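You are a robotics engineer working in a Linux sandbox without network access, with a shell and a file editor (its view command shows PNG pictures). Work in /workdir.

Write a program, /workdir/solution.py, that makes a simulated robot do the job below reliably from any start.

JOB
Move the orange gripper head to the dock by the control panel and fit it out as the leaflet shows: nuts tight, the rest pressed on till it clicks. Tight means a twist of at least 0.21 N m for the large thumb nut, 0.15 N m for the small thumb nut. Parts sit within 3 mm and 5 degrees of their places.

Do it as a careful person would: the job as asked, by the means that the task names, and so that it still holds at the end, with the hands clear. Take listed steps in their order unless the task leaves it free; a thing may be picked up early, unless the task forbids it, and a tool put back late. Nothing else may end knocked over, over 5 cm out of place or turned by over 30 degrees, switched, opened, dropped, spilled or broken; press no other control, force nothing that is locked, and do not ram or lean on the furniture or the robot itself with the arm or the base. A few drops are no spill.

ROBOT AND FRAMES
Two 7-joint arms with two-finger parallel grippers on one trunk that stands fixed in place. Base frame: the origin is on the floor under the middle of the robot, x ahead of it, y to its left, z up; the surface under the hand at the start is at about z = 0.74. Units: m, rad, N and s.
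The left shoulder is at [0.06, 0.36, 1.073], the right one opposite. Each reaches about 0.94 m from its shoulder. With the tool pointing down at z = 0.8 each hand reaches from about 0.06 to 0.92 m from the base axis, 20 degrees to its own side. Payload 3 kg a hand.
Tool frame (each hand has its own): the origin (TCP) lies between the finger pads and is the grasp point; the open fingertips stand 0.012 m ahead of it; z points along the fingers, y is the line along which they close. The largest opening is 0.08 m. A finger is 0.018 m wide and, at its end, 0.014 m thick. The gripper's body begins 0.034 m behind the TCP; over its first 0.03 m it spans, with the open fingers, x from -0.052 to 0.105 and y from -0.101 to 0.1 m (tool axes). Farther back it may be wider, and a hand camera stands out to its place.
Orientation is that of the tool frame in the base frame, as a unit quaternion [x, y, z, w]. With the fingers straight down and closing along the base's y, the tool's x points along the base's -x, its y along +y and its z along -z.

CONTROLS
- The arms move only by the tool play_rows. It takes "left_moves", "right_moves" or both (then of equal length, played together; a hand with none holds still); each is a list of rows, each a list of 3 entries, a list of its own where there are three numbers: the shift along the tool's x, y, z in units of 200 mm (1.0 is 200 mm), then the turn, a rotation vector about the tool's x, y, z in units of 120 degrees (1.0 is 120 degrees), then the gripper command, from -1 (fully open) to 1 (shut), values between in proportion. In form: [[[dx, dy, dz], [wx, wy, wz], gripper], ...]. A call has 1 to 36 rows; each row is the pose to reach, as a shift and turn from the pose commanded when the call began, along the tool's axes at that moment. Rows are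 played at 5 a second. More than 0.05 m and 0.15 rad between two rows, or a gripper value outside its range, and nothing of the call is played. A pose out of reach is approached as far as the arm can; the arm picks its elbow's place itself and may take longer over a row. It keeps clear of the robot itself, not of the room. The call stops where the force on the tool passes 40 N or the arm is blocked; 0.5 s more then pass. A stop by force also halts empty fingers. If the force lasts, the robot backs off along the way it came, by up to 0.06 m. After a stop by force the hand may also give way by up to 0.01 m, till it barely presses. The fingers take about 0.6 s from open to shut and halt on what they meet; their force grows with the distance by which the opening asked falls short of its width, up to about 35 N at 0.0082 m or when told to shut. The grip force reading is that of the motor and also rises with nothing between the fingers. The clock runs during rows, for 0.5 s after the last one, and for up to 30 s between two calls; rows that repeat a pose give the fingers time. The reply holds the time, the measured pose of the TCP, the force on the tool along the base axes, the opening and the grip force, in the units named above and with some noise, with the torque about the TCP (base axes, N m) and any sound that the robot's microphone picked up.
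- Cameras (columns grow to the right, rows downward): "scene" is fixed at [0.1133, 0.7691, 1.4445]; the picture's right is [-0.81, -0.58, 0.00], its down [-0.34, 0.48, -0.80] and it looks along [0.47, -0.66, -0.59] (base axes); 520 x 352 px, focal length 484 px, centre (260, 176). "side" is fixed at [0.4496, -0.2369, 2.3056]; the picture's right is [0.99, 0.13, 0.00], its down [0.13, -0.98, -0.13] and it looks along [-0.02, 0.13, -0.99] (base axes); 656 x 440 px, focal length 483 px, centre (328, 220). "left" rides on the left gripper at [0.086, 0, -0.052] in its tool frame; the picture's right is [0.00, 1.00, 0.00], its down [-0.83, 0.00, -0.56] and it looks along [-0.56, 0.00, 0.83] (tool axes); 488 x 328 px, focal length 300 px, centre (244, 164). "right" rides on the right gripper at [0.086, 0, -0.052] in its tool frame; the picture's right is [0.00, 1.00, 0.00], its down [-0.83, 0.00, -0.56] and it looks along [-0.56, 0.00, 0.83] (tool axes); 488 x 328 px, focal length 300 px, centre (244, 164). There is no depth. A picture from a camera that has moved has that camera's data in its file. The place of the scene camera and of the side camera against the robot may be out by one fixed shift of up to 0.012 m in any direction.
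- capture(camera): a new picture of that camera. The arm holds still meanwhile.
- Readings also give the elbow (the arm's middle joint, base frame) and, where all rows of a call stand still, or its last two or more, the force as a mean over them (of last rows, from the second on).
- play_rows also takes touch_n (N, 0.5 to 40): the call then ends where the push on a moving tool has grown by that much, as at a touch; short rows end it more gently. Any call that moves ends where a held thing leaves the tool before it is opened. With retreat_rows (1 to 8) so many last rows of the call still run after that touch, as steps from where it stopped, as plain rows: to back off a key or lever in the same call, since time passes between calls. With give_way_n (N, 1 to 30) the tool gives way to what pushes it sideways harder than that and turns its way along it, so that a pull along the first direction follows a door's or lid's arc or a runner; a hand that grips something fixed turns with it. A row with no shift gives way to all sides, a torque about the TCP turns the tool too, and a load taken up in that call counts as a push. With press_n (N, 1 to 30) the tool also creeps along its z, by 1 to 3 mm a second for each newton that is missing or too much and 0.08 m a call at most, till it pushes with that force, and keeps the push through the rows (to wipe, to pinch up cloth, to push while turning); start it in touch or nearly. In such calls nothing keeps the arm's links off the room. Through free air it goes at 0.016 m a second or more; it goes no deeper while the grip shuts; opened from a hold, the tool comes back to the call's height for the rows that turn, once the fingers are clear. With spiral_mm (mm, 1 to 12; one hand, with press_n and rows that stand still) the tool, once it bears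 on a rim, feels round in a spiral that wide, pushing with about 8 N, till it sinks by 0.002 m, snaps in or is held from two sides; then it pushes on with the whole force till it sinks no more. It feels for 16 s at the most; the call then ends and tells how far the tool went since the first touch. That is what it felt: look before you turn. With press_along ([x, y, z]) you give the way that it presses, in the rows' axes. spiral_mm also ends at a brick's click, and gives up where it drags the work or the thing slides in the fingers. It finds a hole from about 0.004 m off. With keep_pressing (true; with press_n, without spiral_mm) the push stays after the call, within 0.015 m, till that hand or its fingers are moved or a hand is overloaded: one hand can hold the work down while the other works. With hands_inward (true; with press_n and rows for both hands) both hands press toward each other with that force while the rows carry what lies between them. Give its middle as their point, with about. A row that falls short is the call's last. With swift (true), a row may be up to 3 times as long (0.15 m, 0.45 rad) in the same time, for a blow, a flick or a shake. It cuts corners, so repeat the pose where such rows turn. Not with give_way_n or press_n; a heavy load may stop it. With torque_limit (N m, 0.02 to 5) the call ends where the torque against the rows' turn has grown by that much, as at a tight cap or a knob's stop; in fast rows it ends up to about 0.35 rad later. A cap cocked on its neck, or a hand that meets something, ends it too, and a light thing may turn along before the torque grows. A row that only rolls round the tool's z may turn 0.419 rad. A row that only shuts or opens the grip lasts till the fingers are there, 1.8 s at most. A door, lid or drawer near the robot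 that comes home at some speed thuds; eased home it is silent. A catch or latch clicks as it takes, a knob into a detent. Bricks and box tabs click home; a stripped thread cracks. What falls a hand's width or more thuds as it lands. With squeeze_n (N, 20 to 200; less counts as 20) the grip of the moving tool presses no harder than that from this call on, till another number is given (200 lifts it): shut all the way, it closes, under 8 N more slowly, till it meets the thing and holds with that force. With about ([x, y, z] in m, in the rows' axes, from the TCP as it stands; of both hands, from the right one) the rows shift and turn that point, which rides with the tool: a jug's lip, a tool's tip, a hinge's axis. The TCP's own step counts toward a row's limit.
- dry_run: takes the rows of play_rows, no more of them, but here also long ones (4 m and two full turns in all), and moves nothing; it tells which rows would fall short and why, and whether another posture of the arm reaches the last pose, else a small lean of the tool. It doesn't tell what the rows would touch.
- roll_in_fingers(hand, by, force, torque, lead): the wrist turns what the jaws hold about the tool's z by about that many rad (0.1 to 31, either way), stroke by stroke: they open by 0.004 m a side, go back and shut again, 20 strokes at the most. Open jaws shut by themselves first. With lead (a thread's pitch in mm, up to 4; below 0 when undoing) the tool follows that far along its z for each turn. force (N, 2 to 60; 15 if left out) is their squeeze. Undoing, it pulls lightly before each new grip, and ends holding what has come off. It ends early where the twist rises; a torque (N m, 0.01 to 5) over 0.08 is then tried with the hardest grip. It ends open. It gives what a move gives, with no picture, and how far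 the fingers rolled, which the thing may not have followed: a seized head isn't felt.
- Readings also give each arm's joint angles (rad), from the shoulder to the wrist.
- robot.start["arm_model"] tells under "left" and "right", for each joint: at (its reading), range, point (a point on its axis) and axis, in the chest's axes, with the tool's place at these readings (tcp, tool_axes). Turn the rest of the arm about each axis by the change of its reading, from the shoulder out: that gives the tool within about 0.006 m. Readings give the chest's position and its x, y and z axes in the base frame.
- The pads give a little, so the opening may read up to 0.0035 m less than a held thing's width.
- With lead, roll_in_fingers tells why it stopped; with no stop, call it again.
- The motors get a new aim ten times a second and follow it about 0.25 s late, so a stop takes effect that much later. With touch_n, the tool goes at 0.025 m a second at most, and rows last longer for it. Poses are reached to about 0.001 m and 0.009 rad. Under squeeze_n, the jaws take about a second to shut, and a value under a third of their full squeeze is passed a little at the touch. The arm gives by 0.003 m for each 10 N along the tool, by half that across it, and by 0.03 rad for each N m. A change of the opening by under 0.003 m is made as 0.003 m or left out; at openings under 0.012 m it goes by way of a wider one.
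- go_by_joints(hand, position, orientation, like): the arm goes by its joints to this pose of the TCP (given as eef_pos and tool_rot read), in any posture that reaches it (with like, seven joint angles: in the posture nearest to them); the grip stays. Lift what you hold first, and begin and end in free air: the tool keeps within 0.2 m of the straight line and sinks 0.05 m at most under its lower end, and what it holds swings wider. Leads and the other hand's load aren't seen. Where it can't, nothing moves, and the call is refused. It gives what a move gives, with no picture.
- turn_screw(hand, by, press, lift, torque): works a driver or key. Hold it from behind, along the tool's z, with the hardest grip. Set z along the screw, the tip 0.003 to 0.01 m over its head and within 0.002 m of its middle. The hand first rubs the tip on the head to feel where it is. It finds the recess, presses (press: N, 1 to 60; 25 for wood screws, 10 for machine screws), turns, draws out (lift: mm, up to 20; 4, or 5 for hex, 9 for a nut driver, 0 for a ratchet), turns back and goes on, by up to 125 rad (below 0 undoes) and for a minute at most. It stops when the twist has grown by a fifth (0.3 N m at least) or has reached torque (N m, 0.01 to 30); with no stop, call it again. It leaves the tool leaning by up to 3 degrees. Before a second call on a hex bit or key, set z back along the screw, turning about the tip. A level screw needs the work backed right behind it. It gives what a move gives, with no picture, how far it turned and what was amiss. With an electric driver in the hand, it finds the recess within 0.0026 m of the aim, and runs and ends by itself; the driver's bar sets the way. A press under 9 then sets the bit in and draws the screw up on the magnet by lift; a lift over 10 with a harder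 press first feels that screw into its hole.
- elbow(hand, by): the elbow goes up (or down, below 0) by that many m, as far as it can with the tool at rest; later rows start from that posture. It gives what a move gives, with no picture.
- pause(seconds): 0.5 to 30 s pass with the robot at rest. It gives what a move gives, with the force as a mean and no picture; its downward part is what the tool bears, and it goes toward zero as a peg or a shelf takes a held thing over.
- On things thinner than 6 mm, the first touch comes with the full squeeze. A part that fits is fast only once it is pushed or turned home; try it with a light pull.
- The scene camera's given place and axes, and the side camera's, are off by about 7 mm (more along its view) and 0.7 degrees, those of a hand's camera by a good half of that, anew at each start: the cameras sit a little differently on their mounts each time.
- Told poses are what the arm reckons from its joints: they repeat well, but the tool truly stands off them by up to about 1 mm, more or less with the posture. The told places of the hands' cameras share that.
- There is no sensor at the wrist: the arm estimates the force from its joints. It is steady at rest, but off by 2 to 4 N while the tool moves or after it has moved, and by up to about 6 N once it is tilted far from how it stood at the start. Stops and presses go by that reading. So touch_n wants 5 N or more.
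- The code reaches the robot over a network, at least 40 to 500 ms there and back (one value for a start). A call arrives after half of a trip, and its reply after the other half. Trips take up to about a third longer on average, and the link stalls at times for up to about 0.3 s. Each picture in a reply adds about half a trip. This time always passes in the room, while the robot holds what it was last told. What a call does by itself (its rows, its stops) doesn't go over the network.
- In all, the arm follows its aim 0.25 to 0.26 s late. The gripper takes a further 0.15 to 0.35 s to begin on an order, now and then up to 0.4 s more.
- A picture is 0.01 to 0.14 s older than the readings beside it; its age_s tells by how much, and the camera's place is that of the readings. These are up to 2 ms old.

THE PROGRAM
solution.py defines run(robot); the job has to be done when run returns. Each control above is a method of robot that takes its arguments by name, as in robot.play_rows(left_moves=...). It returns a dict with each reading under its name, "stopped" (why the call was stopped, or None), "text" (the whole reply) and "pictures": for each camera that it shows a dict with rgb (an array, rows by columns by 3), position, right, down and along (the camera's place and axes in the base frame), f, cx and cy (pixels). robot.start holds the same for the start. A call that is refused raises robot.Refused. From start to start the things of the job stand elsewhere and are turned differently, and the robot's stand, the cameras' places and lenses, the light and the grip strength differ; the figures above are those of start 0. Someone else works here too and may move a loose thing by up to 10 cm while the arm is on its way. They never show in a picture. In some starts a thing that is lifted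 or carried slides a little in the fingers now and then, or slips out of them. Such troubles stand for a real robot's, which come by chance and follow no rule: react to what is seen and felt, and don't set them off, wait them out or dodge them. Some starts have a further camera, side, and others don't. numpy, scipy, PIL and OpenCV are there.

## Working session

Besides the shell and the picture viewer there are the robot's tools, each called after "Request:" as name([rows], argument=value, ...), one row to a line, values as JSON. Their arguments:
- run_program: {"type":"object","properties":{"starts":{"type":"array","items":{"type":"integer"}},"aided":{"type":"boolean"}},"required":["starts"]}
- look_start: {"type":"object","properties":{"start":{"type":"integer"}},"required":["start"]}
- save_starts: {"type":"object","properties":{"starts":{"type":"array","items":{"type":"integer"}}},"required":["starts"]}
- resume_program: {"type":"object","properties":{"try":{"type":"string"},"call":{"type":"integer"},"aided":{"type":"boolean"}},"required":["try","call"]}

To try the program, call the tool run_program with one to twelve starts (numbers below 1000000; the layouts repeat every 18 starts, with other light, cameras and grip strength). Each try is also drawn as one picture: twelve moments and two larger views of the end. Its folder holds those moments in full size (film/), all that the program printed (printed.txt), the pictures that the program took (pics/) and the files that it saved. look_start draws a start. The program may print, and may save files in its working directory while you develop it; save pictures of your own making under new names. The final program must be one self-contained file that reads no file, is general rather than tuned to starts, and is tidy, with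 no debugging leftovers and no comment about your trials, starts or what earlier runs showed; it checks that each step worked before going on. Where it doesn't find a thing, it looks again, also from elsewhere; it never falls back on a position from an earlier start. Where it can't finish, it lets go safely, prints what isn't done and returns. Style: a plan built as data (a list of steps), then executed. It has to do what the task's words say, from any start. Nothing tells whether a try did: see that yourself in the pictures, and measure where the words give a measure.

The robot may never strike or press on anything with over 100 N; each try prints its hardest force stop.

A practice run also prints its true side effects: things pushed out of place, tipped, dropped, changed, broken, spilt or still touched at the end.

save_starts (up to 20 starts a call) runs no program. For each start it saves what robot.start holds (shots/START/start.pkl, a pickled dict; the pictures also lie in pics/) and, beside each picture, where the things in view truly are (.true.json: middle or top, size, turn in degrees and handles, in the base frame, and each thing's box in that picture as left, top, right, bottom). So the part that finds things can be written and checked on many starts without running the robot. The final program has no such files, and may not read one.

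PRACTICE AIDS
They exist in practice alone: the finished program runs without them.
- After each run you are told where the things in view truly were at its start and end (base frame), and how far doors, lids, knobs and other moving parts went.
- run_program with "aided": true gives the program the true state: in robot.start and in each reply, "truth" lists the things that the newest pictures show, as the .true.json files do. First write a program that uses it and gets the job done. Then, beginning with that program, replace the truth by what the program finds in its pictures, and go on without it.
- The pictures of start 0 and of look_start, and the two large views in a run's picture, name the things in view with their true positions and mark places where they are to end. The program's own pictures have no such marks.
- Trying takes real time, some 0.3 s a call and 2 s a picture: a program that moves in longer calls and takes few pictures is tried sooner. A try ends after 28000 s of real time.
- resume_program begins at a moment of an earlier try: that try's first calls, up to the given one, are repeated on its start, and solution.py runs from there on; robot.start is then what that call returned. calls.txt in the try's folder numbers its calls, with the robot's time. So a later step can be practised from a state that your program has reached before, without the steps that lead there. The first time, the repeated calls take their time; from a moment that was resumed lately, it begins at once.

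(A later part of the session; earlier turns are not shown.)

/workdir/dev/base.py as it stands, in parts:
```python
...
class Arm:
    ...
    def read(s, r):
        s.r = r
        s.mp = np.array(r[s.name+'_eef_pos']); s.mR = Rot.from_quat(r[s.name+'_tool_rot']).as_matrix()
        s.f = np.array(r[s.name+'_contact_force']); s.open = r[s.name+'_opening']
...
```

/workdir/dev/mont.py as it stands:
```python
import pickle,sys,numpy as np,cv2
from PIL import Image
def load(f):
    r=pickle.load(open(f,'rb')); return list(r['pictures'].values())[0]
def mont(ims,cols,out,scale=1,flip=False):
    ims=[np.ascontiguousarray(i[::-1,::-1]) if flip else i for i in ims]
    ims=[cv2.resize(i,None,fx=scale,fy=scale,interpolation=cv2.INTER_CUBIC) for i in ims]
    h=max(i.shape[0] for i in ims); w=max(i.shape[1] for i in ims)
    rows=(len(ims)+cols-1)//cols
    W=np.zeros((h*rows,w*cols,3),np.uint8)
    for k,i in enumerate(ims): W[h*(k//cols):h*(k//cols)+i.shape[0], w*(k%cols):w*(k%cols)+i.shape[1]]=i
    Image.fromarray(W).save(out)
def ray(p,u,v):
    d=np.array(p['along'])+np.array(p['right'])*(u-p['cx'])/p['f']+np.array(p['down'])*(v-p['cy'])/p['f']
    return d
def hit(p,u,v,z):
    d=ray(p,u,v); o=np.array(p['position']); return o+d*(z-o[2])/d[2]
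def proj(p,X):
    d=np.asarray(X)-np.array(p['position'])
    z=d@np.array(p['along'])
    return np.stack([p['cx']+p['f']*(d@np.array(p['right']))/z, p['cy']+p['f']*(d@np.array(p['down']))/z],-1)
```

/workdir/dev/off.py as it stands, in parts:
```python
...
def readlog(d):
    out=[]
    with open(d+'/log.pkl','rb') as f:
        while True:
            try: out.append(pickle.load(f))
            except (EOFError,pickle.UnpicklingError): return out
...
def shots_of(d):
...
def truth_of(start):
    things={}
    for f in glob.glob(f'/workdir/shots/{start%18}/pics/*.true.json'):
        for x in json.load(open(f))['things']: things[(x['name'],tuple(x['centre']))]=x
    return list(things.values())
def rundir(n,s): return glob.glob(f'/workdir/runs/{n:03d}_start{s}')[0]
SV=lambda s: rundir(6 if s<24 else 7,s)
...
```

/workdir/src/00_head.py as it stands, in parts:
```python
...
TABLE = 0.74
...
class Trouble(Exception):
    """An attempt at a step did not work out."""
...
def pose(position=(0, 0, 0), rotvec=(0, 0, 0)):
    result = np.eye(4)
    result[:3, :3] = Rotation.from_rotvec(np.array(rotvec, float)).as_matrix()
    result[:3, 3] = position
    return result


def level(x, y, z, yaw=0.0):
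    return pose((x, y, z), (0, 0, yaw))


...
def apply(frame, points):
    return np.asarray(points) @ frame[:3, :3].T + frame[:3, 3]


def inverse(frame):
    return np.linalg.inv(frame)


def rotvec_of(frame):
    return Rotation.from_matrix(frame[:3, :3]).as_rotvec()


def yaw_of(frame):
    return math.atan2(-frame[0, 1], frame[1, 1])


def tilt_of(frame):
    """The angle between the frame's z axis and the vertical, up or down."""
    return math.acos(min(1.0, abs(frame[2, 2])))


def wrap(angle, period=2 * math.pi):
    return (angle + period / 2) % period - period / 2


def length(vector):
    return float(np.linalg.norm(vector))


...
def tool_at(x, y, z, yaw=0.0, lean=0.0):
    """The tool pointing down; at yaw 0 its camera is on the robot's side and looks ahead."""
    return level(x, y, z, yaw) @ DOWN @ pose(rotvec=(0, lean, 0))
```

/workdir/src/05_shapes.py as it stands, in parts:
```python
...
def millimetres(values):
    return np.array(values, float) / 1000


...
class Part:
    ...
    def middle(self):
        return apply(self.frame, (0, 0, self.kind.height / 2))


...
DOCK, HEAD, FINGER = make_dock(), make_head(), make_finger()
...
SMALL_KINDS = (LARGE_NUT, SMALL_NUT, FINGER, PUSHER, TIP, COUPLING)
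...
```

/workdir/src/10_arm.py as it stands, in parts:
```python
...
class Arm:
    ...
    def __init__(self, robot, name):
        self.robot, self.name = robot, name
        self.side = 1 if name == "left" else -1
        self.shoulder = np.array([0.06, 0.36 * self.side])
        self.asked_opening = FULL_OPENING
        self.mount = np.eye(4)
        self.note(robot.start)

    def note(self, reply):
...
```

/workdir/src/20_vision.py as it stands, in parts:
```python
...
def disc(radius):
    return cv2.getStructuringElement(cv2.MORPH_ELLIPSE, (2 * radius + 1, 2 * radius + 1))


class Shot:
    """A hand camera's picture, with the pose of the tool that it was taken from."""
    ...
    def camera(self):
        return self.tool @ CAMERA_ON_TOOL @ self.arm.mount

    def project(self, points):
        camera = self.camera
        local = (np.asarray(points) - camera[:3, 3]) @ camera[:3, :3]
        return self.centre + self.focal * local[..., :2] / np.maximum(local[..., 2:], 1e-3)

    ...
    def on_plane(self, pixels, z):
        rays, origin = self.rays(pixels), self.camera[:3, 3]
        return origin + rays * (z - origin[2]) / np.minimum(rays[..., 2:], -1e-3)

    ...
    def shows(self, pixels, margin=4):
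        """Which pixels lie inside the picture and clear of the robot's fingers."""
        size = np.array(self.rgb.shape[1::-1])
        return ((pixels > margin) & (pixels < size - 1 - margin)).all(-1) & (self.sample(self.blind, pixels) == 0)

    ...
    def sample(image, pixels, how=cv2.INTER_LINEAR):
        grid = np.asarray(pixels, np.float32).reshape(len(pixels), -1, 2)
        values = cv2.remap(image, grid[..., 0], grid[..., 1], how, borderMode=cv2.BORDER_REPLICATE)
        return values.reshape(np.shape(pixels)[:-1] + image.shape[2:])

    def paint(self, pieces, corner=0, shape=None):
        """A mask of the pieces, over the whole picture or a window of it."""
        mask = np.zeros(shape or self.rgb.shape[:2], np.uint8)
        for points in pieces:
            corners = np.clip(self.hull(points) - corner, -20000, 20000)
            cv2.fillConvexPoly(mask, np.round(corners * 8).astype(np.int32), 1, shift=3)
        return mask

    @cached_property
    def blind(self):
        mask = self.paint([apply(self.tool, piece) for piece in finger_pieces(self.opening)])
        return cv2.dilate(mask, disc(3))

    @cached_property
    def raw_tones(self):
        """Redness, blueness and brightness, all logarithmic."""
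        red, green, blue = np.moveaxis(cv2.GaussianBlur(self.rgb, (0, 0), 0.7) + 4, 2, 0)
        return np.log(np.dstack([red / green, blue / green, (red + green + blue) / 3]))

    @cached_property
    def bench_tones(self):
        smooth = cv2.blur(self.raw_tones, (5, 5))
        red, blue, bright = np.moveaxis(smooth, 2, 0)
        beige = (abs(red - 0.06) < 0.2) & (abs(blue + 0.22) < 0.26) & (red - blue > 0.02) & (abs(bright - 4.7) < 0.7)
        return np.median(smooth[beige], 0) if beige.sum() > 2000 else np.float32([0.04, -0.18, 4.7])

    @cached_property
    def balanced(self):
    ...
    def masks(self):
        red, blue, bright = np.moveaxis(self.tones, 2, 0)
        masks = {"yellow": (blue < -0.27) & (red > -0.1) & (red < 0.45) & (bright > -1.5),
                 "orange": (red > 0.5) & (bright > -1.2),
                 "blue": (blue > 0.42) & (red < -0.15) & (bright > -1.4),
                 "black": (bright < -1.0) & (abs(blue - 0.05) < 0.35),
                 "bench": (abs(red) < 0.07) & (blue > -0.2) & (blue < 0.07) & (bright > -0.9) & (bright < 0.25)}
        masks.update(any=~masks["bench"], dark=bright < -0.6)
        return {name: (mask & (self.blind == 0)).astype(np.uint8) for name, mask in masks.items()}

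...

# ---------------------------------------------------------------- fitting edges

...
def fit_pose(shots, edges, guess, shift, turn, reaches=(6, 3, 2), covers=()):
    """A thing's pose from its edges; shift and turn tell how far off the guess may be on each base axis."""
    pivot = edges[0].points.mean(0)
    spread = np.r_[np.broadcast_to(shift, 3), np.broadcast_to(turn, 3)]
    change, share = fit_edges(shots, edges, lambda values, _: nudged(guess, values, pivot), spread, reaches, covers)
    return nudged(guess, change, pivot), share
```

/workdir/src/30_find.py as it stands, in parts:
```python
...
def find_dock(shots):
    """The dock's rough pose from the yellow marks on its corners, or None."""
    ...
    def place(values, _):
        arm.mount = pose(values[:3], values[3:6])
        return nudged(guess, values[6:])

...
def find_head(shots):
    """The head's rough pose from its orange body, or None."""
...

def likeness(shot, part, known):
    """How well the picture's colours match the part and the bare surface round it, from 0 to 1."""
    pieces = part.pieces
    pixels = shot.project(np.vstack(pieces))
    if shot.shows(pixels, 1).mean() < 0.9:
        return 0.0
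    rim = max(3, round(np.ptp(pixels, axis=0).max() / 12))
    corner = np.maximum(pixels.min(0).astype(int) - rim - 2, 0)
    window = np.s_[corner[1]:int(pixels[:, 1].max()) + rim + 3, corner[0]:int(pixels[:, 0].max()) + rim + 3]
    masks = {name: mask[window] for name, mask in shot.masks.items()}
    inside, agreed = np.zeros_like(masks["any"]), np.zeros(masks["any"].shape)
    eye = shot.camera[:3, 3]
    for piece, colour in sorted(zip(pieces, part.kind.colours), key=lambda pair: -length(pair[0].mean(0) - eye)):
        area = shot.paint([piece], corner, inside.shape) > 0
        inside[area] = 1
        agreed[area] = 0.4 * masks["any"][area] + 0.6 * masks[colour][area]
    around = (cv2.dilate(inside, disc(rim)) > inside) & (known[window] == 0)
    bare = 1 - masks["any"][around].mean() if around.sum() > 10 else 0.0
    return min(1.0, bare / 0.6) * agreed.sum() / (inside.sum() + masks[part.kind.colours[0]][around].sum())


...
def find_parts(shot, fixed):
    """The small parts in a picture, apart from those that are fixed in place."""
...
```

View /workdir/tmp/a.png

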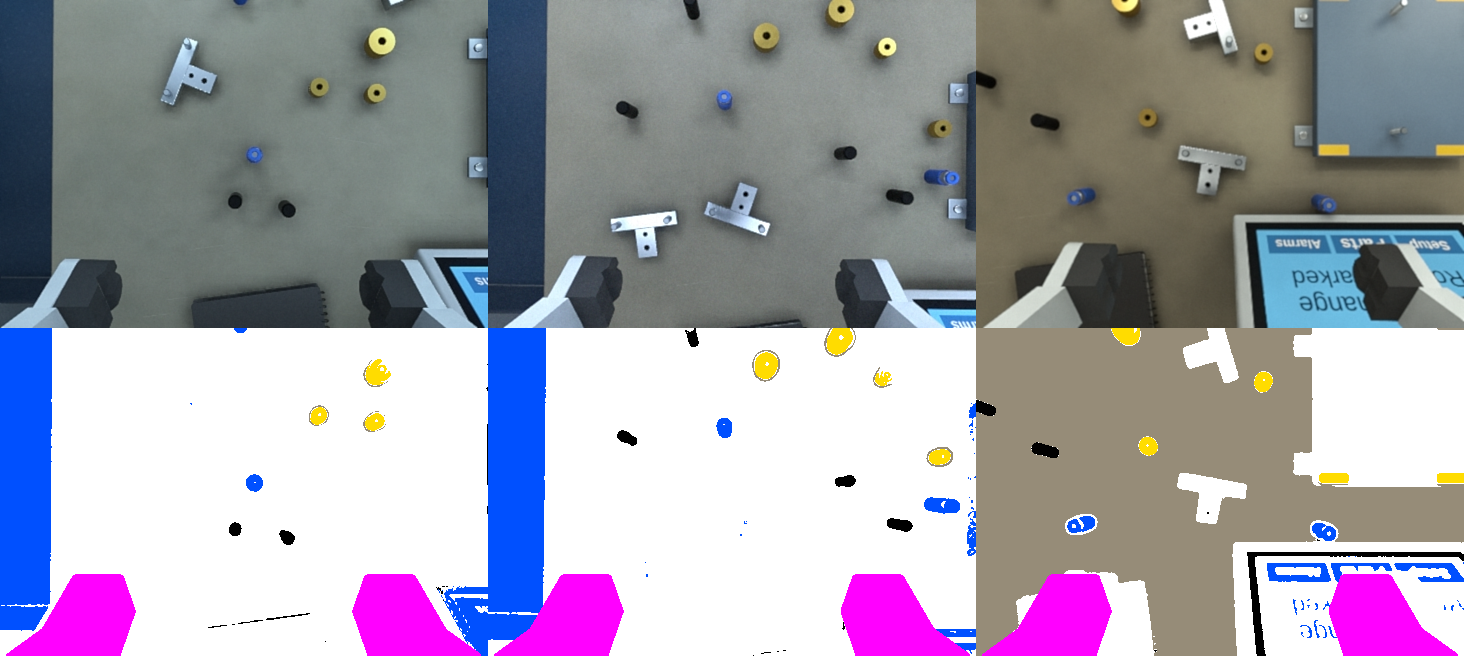

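```bash
cd /workdir && python3 - <<'E'
p='src/20_vision.py'; s=open(p).read()
i=s.index('    @cached_property\n    def bench_tones'); j=s.index('    @cached_property\n    def balanced')
s=s[:i]+'''    @cached_property
    def bench_tones(self):
        """The bench's tones: those known for this camera, or else of the yellowest wide and dull area."""
        tones = cv2.blur(self.raw_tones, (5, 5))[::3, ::3].reshape(-1, 3)
        guess = self.arm.bench_tones
        if guess is None:
            dull = tones[(tones[:, 2] > 3.9) & (abs(tones[:, 0]) < 0.3) & (abs(tones[:, 1] + 0.15) < 0.45)]
            guess = np.median(dull[dull[:, 1] <= np.percentile(dull[:, 1], 30)], 0) if len(dull) else tones.mean(0)
        alike = (abs(tones - guess) < (0.06, 0.08, 0.6)).all(1)
        return np.median(tones[alike], 0) if alike.mean() > 0.1 else guess

'''+s[j:]
s=s.replace('(red > -0.1) & (red < 0.45)','(red > -0.2) & (red < 0.45)')
open(p,'w').write(s)
p='src/10_arm.py'; s=open(p).read()
s=s.replace("        self.mount = np.eye(4)\n","        self.mount = np.eye(4)\n        self.bench_tones = None\n")
open(p,'w').write(s)
E
cat > tmp/t13.py <<'E'
exec(open('/workdir/dev/off.py').read())
for st in list(range(18,36)):
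    arms,shots,log=shots_of(SV(st))
    print(st,end=' ')
    for a in arms.values():
        t=np.array([s.bench_tones for s in shots if s.arm is a]); print(np.median(t,0).round(2),np.ptp(t,axis=0).round(2),end=' | ')
    print()
for st in (4,7,0,12):
    arms,shots,log=shots_of(rundir(8,st))
    for a in arms.values():
        t=np.array([s.bench_tones for s in shots[1:15] if s.arm is a]); print(np.median(t,0).round(2),np.ptp(t,axis=0).round(2),end=' | ')
    print()
E
python3 tmp/t13.py
```

```text
18 [ 0.02 -0.14  5.01] [0.   0.   0.07] | [ 0.06 -0.16  5.  ] [0.   0.   0.18] | 
19 [ 0.03 -0.1   4.8 ] [0.   0.   0.05] | [ 0.02 -0.1   4.73] [0.   0.   0.28] | 
20 [ 0.02 -0.15  4.97] [0.   0.   0.03] | [ 0.03 -0.12  5.  ] [0.   0.01 0.13] | 
21 [ 0.06 -0.21  4.76] [0.   0.   0.03] | [ 0.06 -0.2   4.66] [0.   0.   0.29] | 
22 [ 0.03 -0.16  4.79] [0.   0.   0.17] | [ 0.05 -0.18  4.78] [0.   0.01 0.19] | 
23 [ 0.01 -0.07  4.97] [0.   0.   0.12] | [ 0.02 -0.09  4.97] [0.   0.   0.19] | 
24 [ 0.08 -0.16  4.84] [0.   0.   0.15] | [-0.   -0.13  4.61] [0.   0.   0.23] | 
25 [ 0.02 -0.13  5.09] [0.   0.   0.08] | [-0.02 -0.08  5.17] [0.   0.01 0.22] | 
26 [ 0.   -0.1   5.01] [0.   0.   0.13] | [-0.01 -0.1   5.1 ] [0.   0.   0.11] | 
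27 [ 0.05 -0.11  4.65] [0.   0.   0.03] | [ 0.04 -0.18  4.67] [0.   0.   0.29] | 
28 [-0.   -0.05  5.01] [0.   0.   0.05] | [-0.08 -0.03  4.89] [0.01 0.   0.17] | 
29 [ 0.01 -0.1   4.86] [0.   0.   0.07] | [ 0.04 -0.1   4.67] [0.   0.01 0.15] | 
30 [ 0.09 -0.14  4.86] [0.   0.01 0.15] | [ 0.01 -0.1   5.1 ] [0.   0.   0.23] | 
31 [ 0.06 -0.06  5.  ] [0.   0.   0.05] | [-0.04 -0.02  4.98] [0.   0.   0.15] | 
32 [-0.03 -0.1   4.76] [0.   0.   0.07] | [-0.   -0.12  4.74] [0.   0.01 0.16] | 
33 [ 0.02 -0.15  4.72] [0.   0.   0.07] | [ 0.06 -0.17  4.7 ] [0.   0.01 0.12] | 
34 [-0.05 -0.09  4.86] [0.   0.   0.16] | [-0.01 -0.09  4.92] [0.   0.   0.12] | 
35 [ 0.01 -0.12  4.92] [0.   0.01 0.02] | [ 0.02 -0.13  4.97] [0.   0.   0.23] | 
[-0.03 -0.08  4.94] [0.   0.01 0.22] | [-0.07 -0.05  4.9 ] [0.01 0.01 0.12] | 
[-0.01 -0.08  4.93] [0.   0.01 0.11] | [-0.02 -0.09  4.94] [0.01 0.01 0.16] | 
[-0.   -0.06  4.78] [0.   0.01 0.17] | [ 0.   -0.06  4.8 ] [0.   0.01 0.13] | 
[ 0.05 -0.17  4.76] [0.   0.01 0.12] | [ 0.06 -0.17  4.73] [0.   0.01 0.15] | 
```

```bash
cd /workdir && cat > src/40_bench.py <<'E'


# ---------------------------------------------------------------- room for the hand

CORNER = np.array([0.15, -0.85])
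COARSE, FINE = 0.01, 0.0025
LEVELS = np.arange(0, 0.28, 0.015)
VOXELS = np.stack(np.meshgrid(CORNER[0] + COARSE * np.arange(100), CORNER[1] + COARSE * np.arange(170),
                              TABLE + LEVELS, indexing="ij"), -1).astype(np.float32)


def hand_boxes(opening):
    """Boxes that cover the hand and all behind it: least and most x, least and most |y|, and most z."""
    half = opening * 500
    return millimetres([(-9, 9, half, half + 14.5, 12), (-10, 10, half, half + 21, -10),
                        (-10, 10, half, half + 27, -20), (-22, 22, -1, 101, -34), (-54, 0, -1, 17, -44),
                        (0, 108, -1, 14, -48), (-54, 108, -1, 35, -64), (-60, 60, -1, 60, -95)]) - (0, 0, 0, 0, 0)


def clearance(tool, boxes, cloud):
    """The least gap between the boxes on the tool and the points; below zero where they overlap."""
    x, y, z = ((cloud - tool[:3, 3]) @ tool[:3, :3]).T[:, :, None]
    gaps = np.maximum.reduce([boxes[:, 0] - x, x - boxes[:, 1], boxes[:, 2] - abs(y), abs(y) - boxes[:, 3],
                              z - boxes[:, 4]])
    return gaps.min(initial=0.05)


def lowest(tool, boxes):
    """The height of the hand's lowest corner over the bench."""
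    corners = [(x, y, box[4]) for box in boxes for x in box[:2] for y in (-box[3], box[3])]
    return apply(tool, corners)[:, 2].min() - TABLE


class Bench:
    """What is known to stand on the bench, and where the pictures showed the air to be free."""

    def __init__(self):
        self.fixed, self.loose = [], []
        self.free = np.zeros(VOXELS.shape[:3], bool)

    def take_in(self, shots):
        """Bring the loose parts and the free air up to date."""
        for shot in shots:
            self.loose = [part for part in self.loose if not self.gone(shot, part)]
        known = self.fixed + [part for part in self.loose if part.kind is HEAD]
        seen = sorted((part for shot in shots for part in find_parts(shot, known)), key=lambda part: -part.score)
        while seen:
            group = [part for part in seen if length(part.middle - seen[0].middle) < 0.025]
            seen = [part for part in seen if part not in group]
            best = max(group, key=lambda a: a.score + sum(b.score ** 4 for b in group if b.kind is a.kind))
            old = [part for part in self.loose if length(part.middle - best.middle) < 0.025]
            if best.score > 0.55 or (best.score > 0.45 and not old):
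                self.loose = [part for part in self.loose if part not in old] + [best]
        for shot in shots:
            self.carve(shot)

    @staticmethod
    def gone(shot, part):
        pixels = shot.project(np.vstack(part.pieces))
        return shot.shows(pixels).mean() > 0.7 and shot.masks["bench"][shot.paint(part.pieces) > 0].mean() > 0.6

    def carve(self, shot):
        """All air before the bare bench and before known things is free."""
        known = cv2.dilate(shot.paint([piece for part in self.fixed + self.loose for piece in part.pieces]), disc(6))
        clear = cv2.morphologyEx(shot.masks["bench"] | known & (shot.blind == 0), cv2.MORPH_CLOSE, disc(1))
        clear = cv2.erode(clear, disc(2), borderValue=0)
        self.free |= shot.sample(clear, shot.project(VOXELS), cv2.INTER_NEAREST) > 0

    def heights(self):
        """How high unknown things may stand on each cell; past the bench's front and ends nothing does."""
        heights = np.where(self.free.any(2), LEVELS[self.free.argmax(2)], LEVELS[-1])
        rows, columns = np.nonzero(self.free[..., 0])
        if len(rows):
            heights[:int(np.percentile(rows, 0.5)) + 2] = 0
            heights[:, :int(np.percentile(columns, 0.3)) + 2] = 0
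        return heights

    def obstacles(self, without=None):
        """Points on the top of everything on the bench."""
        heights = self.heights()
        cells = np.argwhere(heights > 0)
        points = [np.column_stack([CORNER + cells * COARSE, TABLE + heights[heights > 0]])]
        for part in self.fixed + self.loose:
            for piece in part.pieces if part is not without else ():
                low = piece[:, :2].min(0)
                outline = cv2.convexHull(np.round((piece[:, :2] - low) / FINE).astype(np.int32))
                area = cv2.fillConvexPoly(np.zeros(outline.max((0, 1))[::-1] + 1, np.uint8), outline, 1)
                spots = low + np.argwhere(area)[:, ::-1] * FINE
                points.append(np.column_stack([spots, np.full(len(spots), piece[:, 2].max())]))
        return np.vstack(points)


def around(cloud, frame, radius=0.2):
    return cloud[np.linalg.norm(cloud[:, :2] - frame[:2, 3], axis=1) < radius]
E
sed -i 's/ - (0, 0, 0, 0, 0)$//' src/40_bench.py
cat > tmp/t12.py <<'E'
exec(open('/workdir/dev/off.py').read())
ims=[];t0=time.time()
for st in range(18,36):
    arms,shots,log=shots_of(SV(st)); T=[x for x in truth_of(st)]
    b=Bench(); h=find_head(shots[:2]); b.loose.append(Part(HEAD,h)); d=find_dock(shots)
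    if d is not None: b.fixed.append(Part(DOCK,d))
    b.take_in(shots); got=set()
    for p in b.loose:
        d,x=min(((math.dist(x['centre'][:2],p.middle[:2]),i) for i,x in enumerate(T)))
        ok=d<0.025 and T[x]['name']==p.kind.name
        if ok: got.add(x)
        if not ok or p.score<0.6: print(st,'weak' if ok else 'FALSE',p.kind.name,round(p.score,2),p.middle[:2].round(3),T[x]['name'] if d<0.03 else None)
    for i,x in enumerate(T):
        if x['name'] not in('leaflet','notebook','two-way radio') and i not in got: print(st,'missed',x['name'],x['centre'])
    H=b.heights(); im=cv2.applyColorMap((H/0.28*255).astype(np.uint8),cv2.COLORMAP_TURBO)[...,::-1]
    im=cv2.resize(im,None,fx=2,fy=2,interpolation=cv2.INTER_NEAREST)
    for p in b.loose: cv2.circle(im,tuple(((p.middle[:2]-CORNER)/COARSE*2)[::-1].astype(int).tolist()),2,(255,255,255),-1)
    ims.append(im)
print((time.time()-t0)/18)
mont(ims[:12],4,'tmp/a.png',flip=True)
E
python3 tmp/t12.py
```

```text
19 FALSE gripper finger 0.6 [0.632 0.081] None
19 FALSE gripper finger 0.46 [0.766 0.323] None
20 FALSE gripper finger 0.5 [0.537 0.476] None
20 missed black finger tip [0.806, -0.177, 0.757]
21 FALSE small thumb nut 0.59 [0.407 0.259] yellow part pusher
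21 FALSE gripper finger 0.53 [ 0.558 -0.137] small thumb nut
21 FALSE gripper finger 0.51 [ 0.744 -0.258] None
21 FALSE gripper finger 0.5 [ 0.731 -0.154] None
21 weak blue air coupling 0.48 [0.626 0.073] blue air coupling
21 missed yellow part pusher [0.412, 0.256, 0.76]
22 FALSE gripper finger 0.5 [0.798 0.579] None
22 FALSE blue air coupling 0.47 [ 0.451 -0.245] blue air coupling
23 FALSE gripper finger 0.82 [0.471 0.097] None
24 FALSE gripper finger 0.55 [ 0.773 -0.289] None
25 FALSE gripper finger 0.64 [0.59  0.439] None
25 missed gripper finger [0.791, -0.146, 0.754]
25 missed yellow part pusher [0.643, 0.037, 0.76]
25 missed black finger tip [0.828, 0.04, 0.757]
25 missed blue air coupling [0.856, -0.212, 0.757]
26 FALSE gripper finger 0.68 [0.523 0.327] None
26 FALSE black finger tip 0.61 [0.563 0.398] None
26 FALSE black finger tip 0.5 [0.52  0.294] None
26 FALSE black finger tip 0.49 [0.524 0.356] None
27 FALSE blue air coupling 0.6 [0.802 0.345] leaflet
27 FALSE gripper finger 0.5 [0.749 0.282] None
27 FALSE black finger tip 0.49 [0.805 0.426] None
27 FALSE gripper finger 0.48 [0.721 0.213] None
27 FALSE gripper finger 0.46 [ 0.72  -0.314] None
27 FALSE gripper finger 0.45 [0.682 0.04 ] None
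28 FALSE black finger tip 0.74 [0.579 0.351] None
28 FALSE gripper finger 0.72 [0.417 0.289] None
28 FALSE gripper finger 0.66 [0.491 0.352] None
28 FALSE black finger tip 0.63 [0.761 0.434] None
28 FALSE gripper finger 0.59 [0.576 0.265] None
28 FALSE blue air coupling 0.59 [0.766 0.321] None
28 FALSE black finger tip 0.51 [0.764 0.402] None
28 FALSE gripper finger 0.5 [0.743 0.044] None
28 FALSE black finger tip 0.47 [0.437 0.199] None
28 FALSE small thumb nut 0.47 [0.762 0.558] None
29 weak black finger tip 0.56 [0.349 0.087] black finger tip
29 FALSE gripper finger 0.53 [0.472 0.211] None
29 FALSE gripper finger 0.49 [0.798 0.582] None
30 weak gripper finger 0.58 [ 0.735 -0.509] gripper finger
31 FALSE gripper finger 0.6 [0.682 0.143] None
31 weak black finger tip 0.57 [ 0.417 -0.429] black finger tip
31 FALSE gripper finger 0.54 [0.834 0.271] None
31 FALSE gripper finger 0.49 [0.78  0.042] None
31 FALSE gripper finger 0.45 [0.791 0.194] None
32 FALSE gripper finger 0.51 [0.765 0.549] None
33 FALSE gripper finger 0.74 [0.474 0.401] None
33 weak black finger tip 0.6 [ 0.41  -0.337] black finger tip
33 FALSE black finger tip 0.47 [0.533 0.275] None
34 FALSE large thumb nut 0.54 [0.805 0.072] yellow part pusher
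34 missed yellow part pusher [0.798, 0.101, 0.76]
0.7464276684655083
```

View /workdir/tmp/a.png

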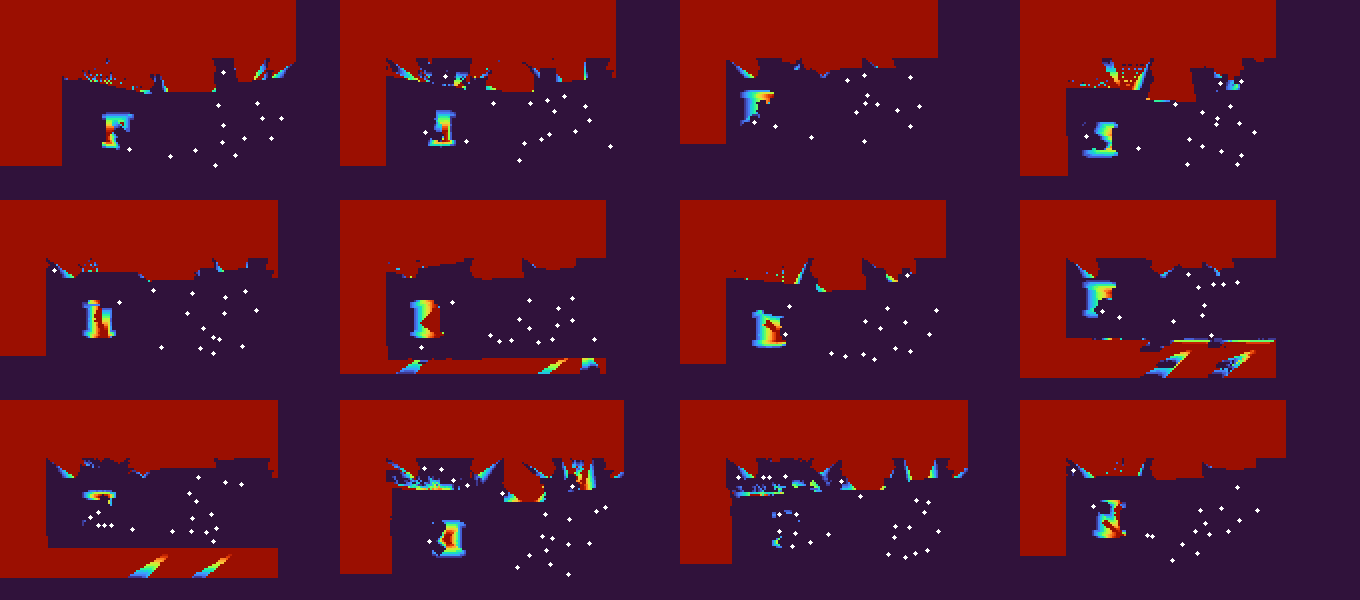

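```bash
cd /workdir && python3 - <<'E'
exec(open('/workdir/dev/off.py').read())
ims=[[],[],[],[]]
for st,k in ((27,0),(28,0),(26,1),(25,2)):
    arms,shots,log=shots_of(SV(st)); s=shots[k]; t=cv2.blur(s.raw_tones-s.bench_tones,(3,3))
    cm=lambda v,r: cv2.applyColorMap(np.clip(128+v/r*127,0,255).astype(np.uint8),cv2.COLORMAP_TURBO)[...,::-1]
    for l,i in zip(ims,(s.rgb.astype(np.uint8),cm(t[...,0],.1),cm(t[...,1],.15),cm(t[...,2],1.2))): l.append(i)
mont(sum(ims,[]),4,'tmp/a.png',scale=.75)
E
```

```text
(no output)
```

View /workdir/tmp/a.png

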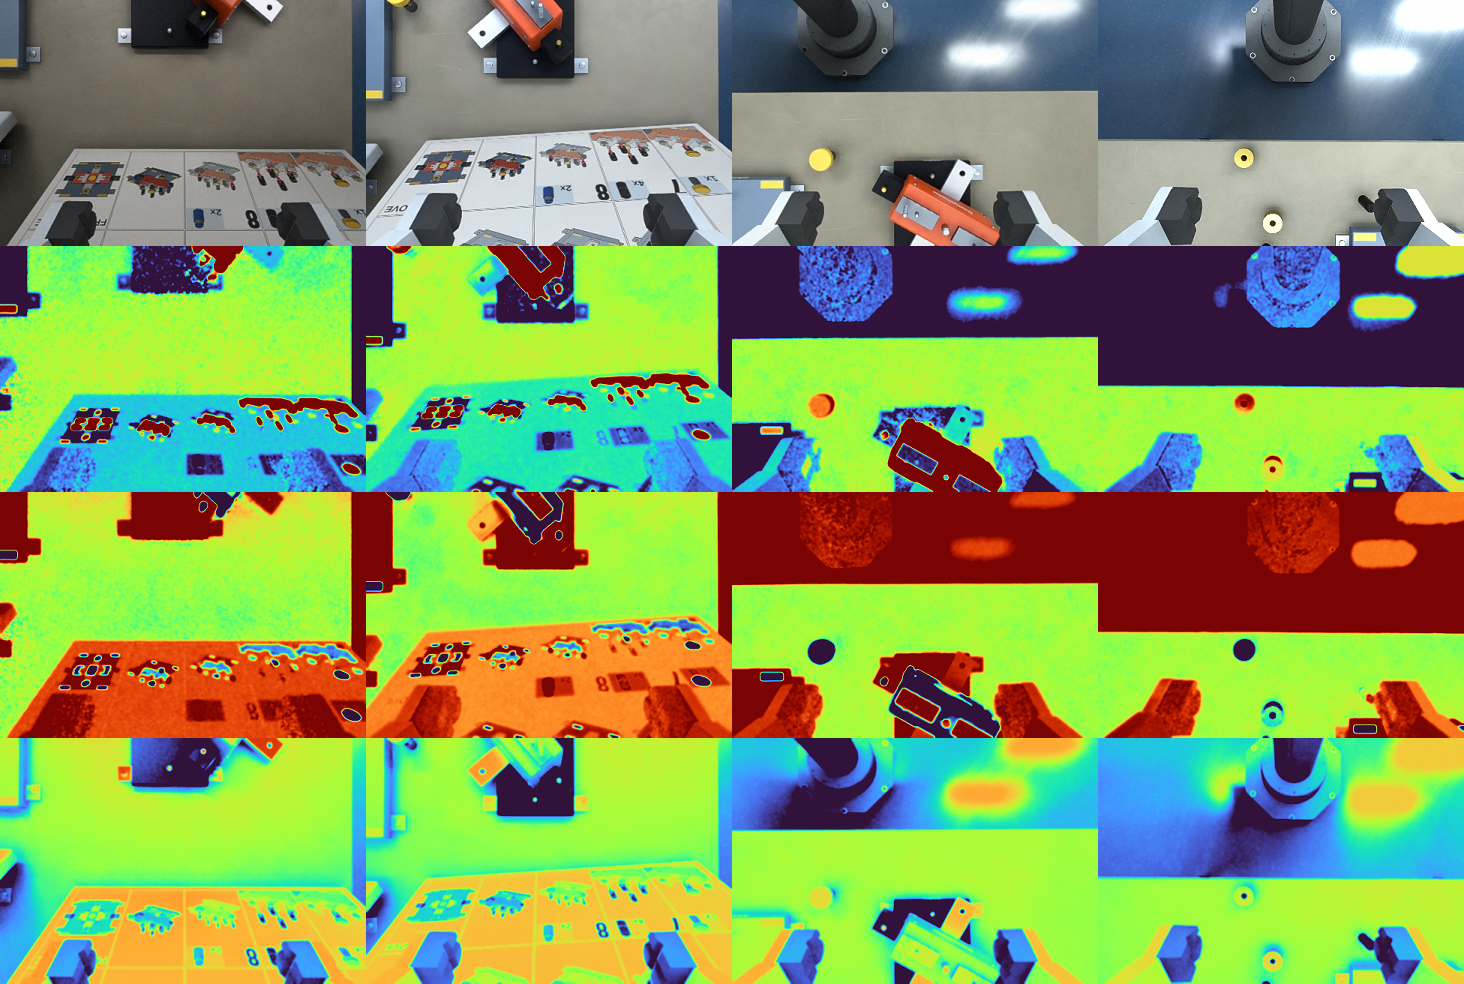

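```bash
cd /workdir && python3 - <<'E'
p='src/20_vision.py'; s=open(p).read()
i=s.index('    @cached_property\n    def tones'); j=s.index('# ---------------------------------------------------------------- fitting edges')
s=s[:i]+'''    @cached_property
    def masks(self):
        """Colours, judged against the bench."""
        tones = self.raw_tones - self.bench_tones
        red, blue, bright = np.moveaxis(cv2.blur(tones, (3, 3)), 2, 0)
        bench = (abs(red) < 0.05) & (blue > -0.13) & (blue < 0.05) & (bright > -1.3) & (self.rgb.min(2) < 235)
        weight = (bench & (abs(bright) < 0.7)).astype(np.float32)
        light = cv2.GaussianBlur(weight * bright, (0, 0), 20) / (cv2.GaussianBlur(weight, (0, 0), 20) + 0.02)
        red, blue, bright = np.moveaxis(tones, 2, 0)
        bright = bright - light
        bench &= (bright > -0.8) & (bright < 0.25)
        masks = {"bench": bench, "any": ~bench, "dark": bright < -0.6,
                 "yellow": (blue < -0.25) & (red > -0.2) & (red < 0.45) & (bright > -1.5),
                 "orange": (red > 0.5) & (bright > -1.2),
                 "blue": (blue > 0.42) & (red < -0.15) & (bright > -1.4),
                 "black": (bright < -0.9) & (abs(blue - 0.1) < 0.4)}
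        return {name: (mask & (self.blind == 0)).astype(np.uint8) for name, mask in masks.items()}

    def blobs(self, colour, least=25, known=0):
        """The patches of one colour outside the known mask, each as an array of pixels."""
        mask = cv2.morphologyEx(self.masks[colour] * (known == 0), cv2.MORPH_CLOSE, disc(1))
        _, labels, stats, _ = cv2.connectedComponentsWithStats(cv2.morphologyEx(mask, cv2.MORPH_OPEN, disc(1)))
        return [np.argwhere(labels == label)[:, ::-1].astype(float)
                for label in range(1, len(stats)) if stats[label, cv2.CC_STAT_AREA] >= least]


'''+s[j:]
open(p,'w').write(s)
p='src/30_find.py'; s=open(p).read()
i=s.index('def likeness')
s=s[:i]+'''def likeness(shot, part):
    """How well the picture's colours match the part and the bare bench round it, from 0 to 1."""
    pieces = part.pieces
    pixels = shot.project(np.vstack(pieces))
    if shot.shows(pixels, 1).mean() < 0.9:
        return 0.0
    rim = max(4, round(np.ptp(pixels, axis=0).max() / 10))
    corner = np.maximum(pixels.min(0).astype(int) - rim - 2, 0)
    window = np.s_[corner[1]:int(pixels[:, 1].max()) + rim + 3, corner[0]:int(pixels[:, 0].max()) + rim + 3]
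    masks = {name: mask[window] for name, mask in shot.masks.items()}
    inside, agreed = np.zeros_like(masks["any"]), np.zeros(masks["any"].shape)
    eye = shot.camera[:3, 3]
    for piece, colour in sorted(zip(pieces, part.kind.colours), key=lambda pair: -length(pair[0].mean(0) - eye)):
        area = shot.paint([piece], corner, inside.shape) > 0
        inside[area] = 1
        agreed[area] = 0.5 * masks["any"][area] + 0.5 * masks[colour][area]
    beside = cv2.dilate(inside, disc(rim + 1)) > cv2.dilate(inside, disc(1))
    bare = min(1.0, masks["bench"][beside].mean() / 0.5)
    return bare * agreed.sum() / (inside.sum() + masks[part.kind.colours[0]][beside].sum())


def placed_at(shot, kind, rest, pixel):
    """The part resting so on the bench that the piece to recognise it by is seen at this pixel."""
    pieces = kind.pieces[:1] if kind.round else kind.pieces[:2]
    middle = apply(rest, np.mean([piece.mean(0) for piece in pieces], 0))
    return Part(kind, pose(shot.on_plane(pixel, TABLE + middle[2]) - middle) @ rest)


def rests(kind):
    return [level(0, 0, 0, yaw) for yaw in ([0] if kind.round else np.arange(0, 2 * math.pi, math.pi / 12))]


def measured(shot, part, reaches=(5, 3, 2)):
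    """The resting part, moved to where its edges are in the picture, with a score for the match."""
    turn = 1e-4 if part.kind.round and tilt_of(part.frame) < 0.1 else 0.15
    frame, share = fit_pose([shot], part.kind.edges, part.frame, (0.004, 0.004, 1e-4), (1e-4, 1e-4, turn), reaches)
    part = Part(part.kind, frame)
    part.score = likeness(shot, part) * min(1.0, 0.4 + 0.75 * share)
    return part


def find_parts(shot, fixed):
    """The small parts in a picture, apart from those that are fixed in place."""
    known = cv2.dilate(shot.paint([piece for part in fixed for piece in part.pieces]), disc(3))
    found = []
    for colour in ("yellow", "blue", "black", "any"):
        for blob in shot.blobs(colour, known=known):
            size = np.ptp(shot.on_plane(blob, TABLE + 0.015), axis=0).max()
            if not (0.045 < size < 0.13 if colour == "any" else 0.01 < size < 0.08):
                continue
            options = [placed_at(shot, kind, rest, blob.mean(0))
                       for kind in SMALL_KINDS if kind.colours[0] == colour for rest in rests(kind)]
            for part in options:
                part.score = likeness(shot, part)
            options.sort(key=lambda part: -part.score)
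            options = [measured(shot, part) for part in options[:2] if part.score > max(0.35, options[0].score - 0.2)]
            found += sorted(options, key=lambda part: -part.score)[:1]
    return [part for part in found if part.score > 0.45]
'''
open(p,'w').write(s)
E
python3 tmp/t12.py
```

```text
20 missed black finger tip [0.806, -0.177, 0.757]
21 missed yellow part pusher [0.412, 0.256, 0.76]
25 missed gripper finger [0.791, -0.146, 0.754]
25 missed yellow part pusher [0.643, 0.037, 0.76]
25 missed black finger tip [0.828, 0.04, 0.757]
25 missed blue air coupling [0.856, -0.212, 0.757]
28 missed blue air coupling [0.399, -0.386, 0.757]
30 missed gripper finger [0.724, -0.514, 0.754]
34 FALSE small thumb nut 0.48 [0.805 0.075] yellow part pusher
34 missed yellow part pusher [0.798, 0.101, 0.76]
1.2154511875576444
```

View /workdir/tmp/a.png

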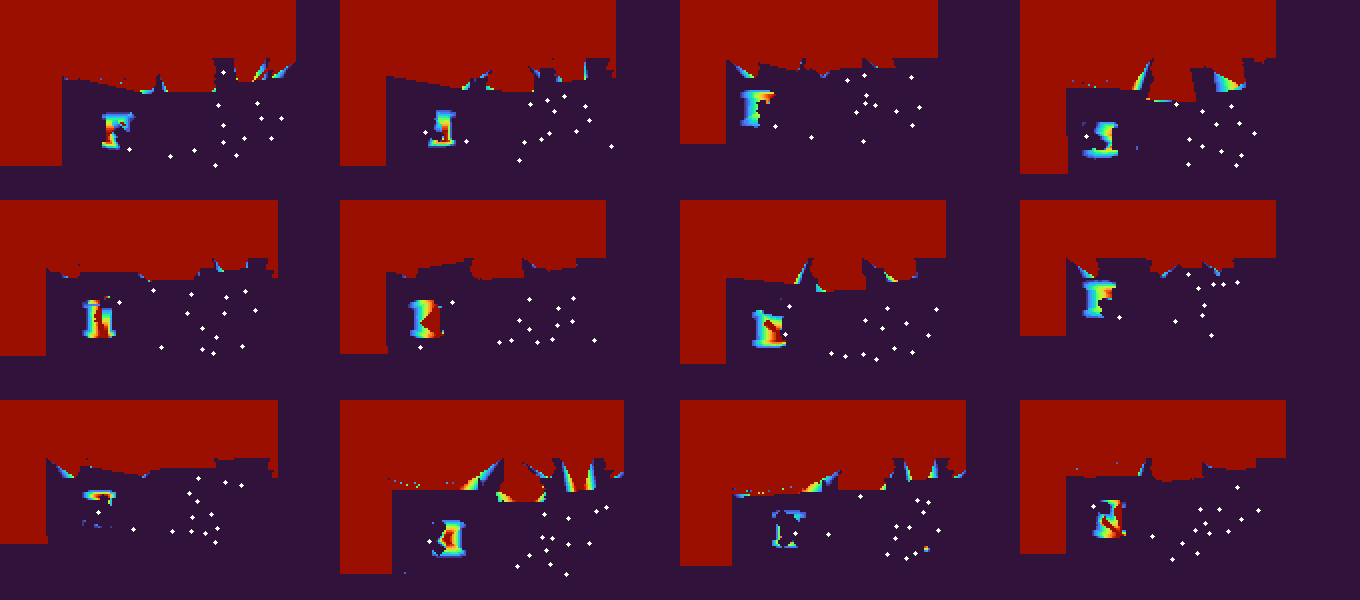

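```bash
cd /workdir && python3 - <<'E'
exec(open('/workdir/dev/off.py').read())
log=readlog(rundir(13,4))
for n,kw,r in log:
    if 'snap' in r.get('text',''): print({k:v for k,v in r.items() if not k.startswith(('left','right','chest','text','truth'))}); break
log=readlog(rundir(12,4))
for n,kw,r in log:
    if n=='roll_in_fingers' and r['stopped']: print({k:v for k,v in r.items() if not k.startswith(('left','right','chest','text','truth'))}); break
t=r['truth']; print(type(t), t if isinstance(t,dict) and 0 else [x for x in (t if isinstance(t,list) else t['things']) if 'nut' in x['name']][:1])
E
cat > src/10_arm.py <<'E'


# ---------------------------------------------------------------- arms

CAMERA_LEAN = 0.5975
CAMERA_ON_TOOL = pose((0.0865, 0.0, -0.0526), (0, -CAMERA_LEAN, 0)) @ level(0, 0, 0, math.pi / 2)
WRIST_ON_TOOL = level(0, 0, -0.24)
FULL_OPENING = 0.08
SHUT = 0.0
REACH = 0.775
WRIST_RANGE = 2.65
TRAVEL_Z = 0.95


class Arm:
    """One arm with its gripper and its camera."""

    def __init__(self, robot, name):
        self.robot, self.name = robot, name
        self.side = 1 if name == "left" else -1
        self.shoulder = np.array([0.06, 0.36 * self.side])
        self.home = tool_at(0.36, 0.5 * self.side, 1.05)
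        self.asked_opening = FULL_OPENING
        self.mount = np.eye(4)
        self.bench_tones = None
        self.load = None
        self.heard = ""
        self.note(robot.start)

    def note(self, reply):
        self.pose = pose(reply[self.name + "_eef_pos"],
                         Rotation.from_quat(reply[self.name + "_tool_rot"]).as_rotvec())
        self.opening = reply[self.name + "_opening"]
        self.twist = reply[self.name + "_torque"][2]
        self.heard += str(reply.get("heard", ""))
        return reply

    @property
    def carried(self):
        """The load in the base frame; self.load has it in the tool frame."""
        return Part(self.load.kind, self.pose @ self.load.frame)

    def stretch(self, tool):
        return length((tool @ WRIST_ON_TOOL)[:2, 3] - self.shoulder)

    def bearing(self, frame):
        x, y = frame[:2, 3] - self.shoulder
        return math.atan2(y, x)

    def wrist(self, tool):
        """How far this pose turns the wrist from the middle of its range."""
        return wrap(yaw_of(tool) - self.bearing(tool) + self.side * math.pi / 4)

    def reaches(self, tool):
        return self.stretch(tool) <= REACH and abs(self.wrist(tool)) <= WRIST_RANGE

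    def rows(self, steps, **options):
        """Play steps, each a pose relative to the commanded one and an opening."""
        rows = [[(step[:3, 3] / 0.2).tolist(), (rotvec_of(step) / math.radians(120)).tolist(),
                 1 - 2 * float(opening) / FULL_OPENING] for step, opening in steps]
        self.asked_opening = steps[-1][1]
        return self.note(self.robot.play_rows(**{self.name + "_moves": rows}, **options))

    def path(self, start, goal, stride):
        """Poses on the straight line to goal, the wrist turning the way that its range allows."""
        shift = goal[:3, 3] - start[:3, 3]
        swing = (self.wrist(goal) + self.bearing(goal)) - (self.wrist(start) + self.bearing(start))
        if abs(wrap(swing)) < 0.5:
            swing = wrap(swing)
        rest = rotvec_of(inverse(level(0, 0, 0, swing) @ start) @ goal)
        count = max(1, math.ceil(length(shift) / stride), math.ceil((abs(swing) + length(rest)) / 0.135))
        poses = []
        for part in np.arange(1, count + 1) / count:
            frame = level(0, 0, 0, swing * part) @ start @ pose(rotvec=rest * part)
            frame[:3, 3] = start[:3, 3] + shift * part
            poses.append(frame)
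        return poses

    def follow(self, stops, stride=0.04, **options):
        """Move through stops, each a pose and an opening; tells whether nothing stopped the hand."""
        steps, last = [], self.pose
        for frame, opening in stops:
            steps += [(between, opening) for between in self.path(last, frame, stride)]
            last = frame
        while steps:
            back = inverse(self.pose)
            turns = [length(rotvec_of(back @ frame)) for frame, _ in steps[:36]]
            count = next((i for i, turn in enumerate(turns) if turn > 2.8), len(turns))
            if self.rows([(back @ frame, opening) for frame, opening in steps[:count]], **options)["stopped"]:
                return False
            steps = steps[count:]
            if steps:
                steps[:1] = [(between, steps[0][1]) for between in self.path(self.pose, steps[0][0], 0.048)]
        return True

    def move(self, goal, stride=0.04, **options):
        return self.follow([(goal, self.asked_opening)], stride, **options)

    def settle(self, goal, within=0.0004):
        """Move to goal and take out what the arm falls short by."""
        for _ in range(4):
            if not self.move(goal, 0.012):
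                raise Trouble("the hand met something")
            error = inverse(goal) @ self.pose
            if length(error[:2, 3]) < within and abs(error[2, 3]) < 0.0015 and length(rotvec_of(error)) < 0.008:
                return
        if length(error[:3, 3]) > 0.002 or length(rotvec_of(error)) > 0.02:
            raise Trouble("the hand cannot get there")

    def grip(self, opening):
        self.rows([(np.eye(4), opening)])

    def press(self, force):
        """Push down, feeling round for the hole."""
        self.rows([(np.eye(4), self.asked_opening)] * 2, press_n=force, spiral_mm=4)

    def aimed_at(self, point, distance, yaw, lean):
        """The tool pose whose camera has the point in its middle, pulled within reach."""
        tool = tool_at(0, 0, 0, yaw, lean)
        tool[:3, 3] = np.asarray(point) - apply(tool @ CAMERA_ON_TOOL, (0, 0, distance))
        excess = max(0.0, self.stretch(tool) - (REACH - 0.04))
        bearing = self.bearing(tool @ WRIST_ON_TOOL)
        return level(-excess * math.cos(bearing), -excess * math.sin(bearing), 0) @ tool

    def look(self):
        return Shot(self.robot.capture(camera=self.name)["pictures"][self.name], self)
E
```

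```text
{'stopped': 'stopped in row 2 (left hand): it sank and bears again, or is held from two sides; the commanded pose is now the measured one', 't': 381.3, 'the left tool went since the first touch': [-0.0017, 0.0002, -0.0118], 'heard': 'snap', 'stopped in row 2 (left hand)': 'it sank and bears again, or is held from two sides; the commanded pose is now the measured one', 'pictures': {}}
{'stopped': 'the twist at the wrist rose to the torque asked for', 't': 298.7, 'fingers rolled': 0.716, 'strokes': 2, 'pictures': {}}
<class 'list'> [{'name': 'large thumb nut', 'centre': [0.512, 0.04, 0.778], 'size': [0.03, 0.03, 0.02], 'yaw': -57.0, 'tilt': 0, 'foot_top_z': [0.768, 0.788]}]
```

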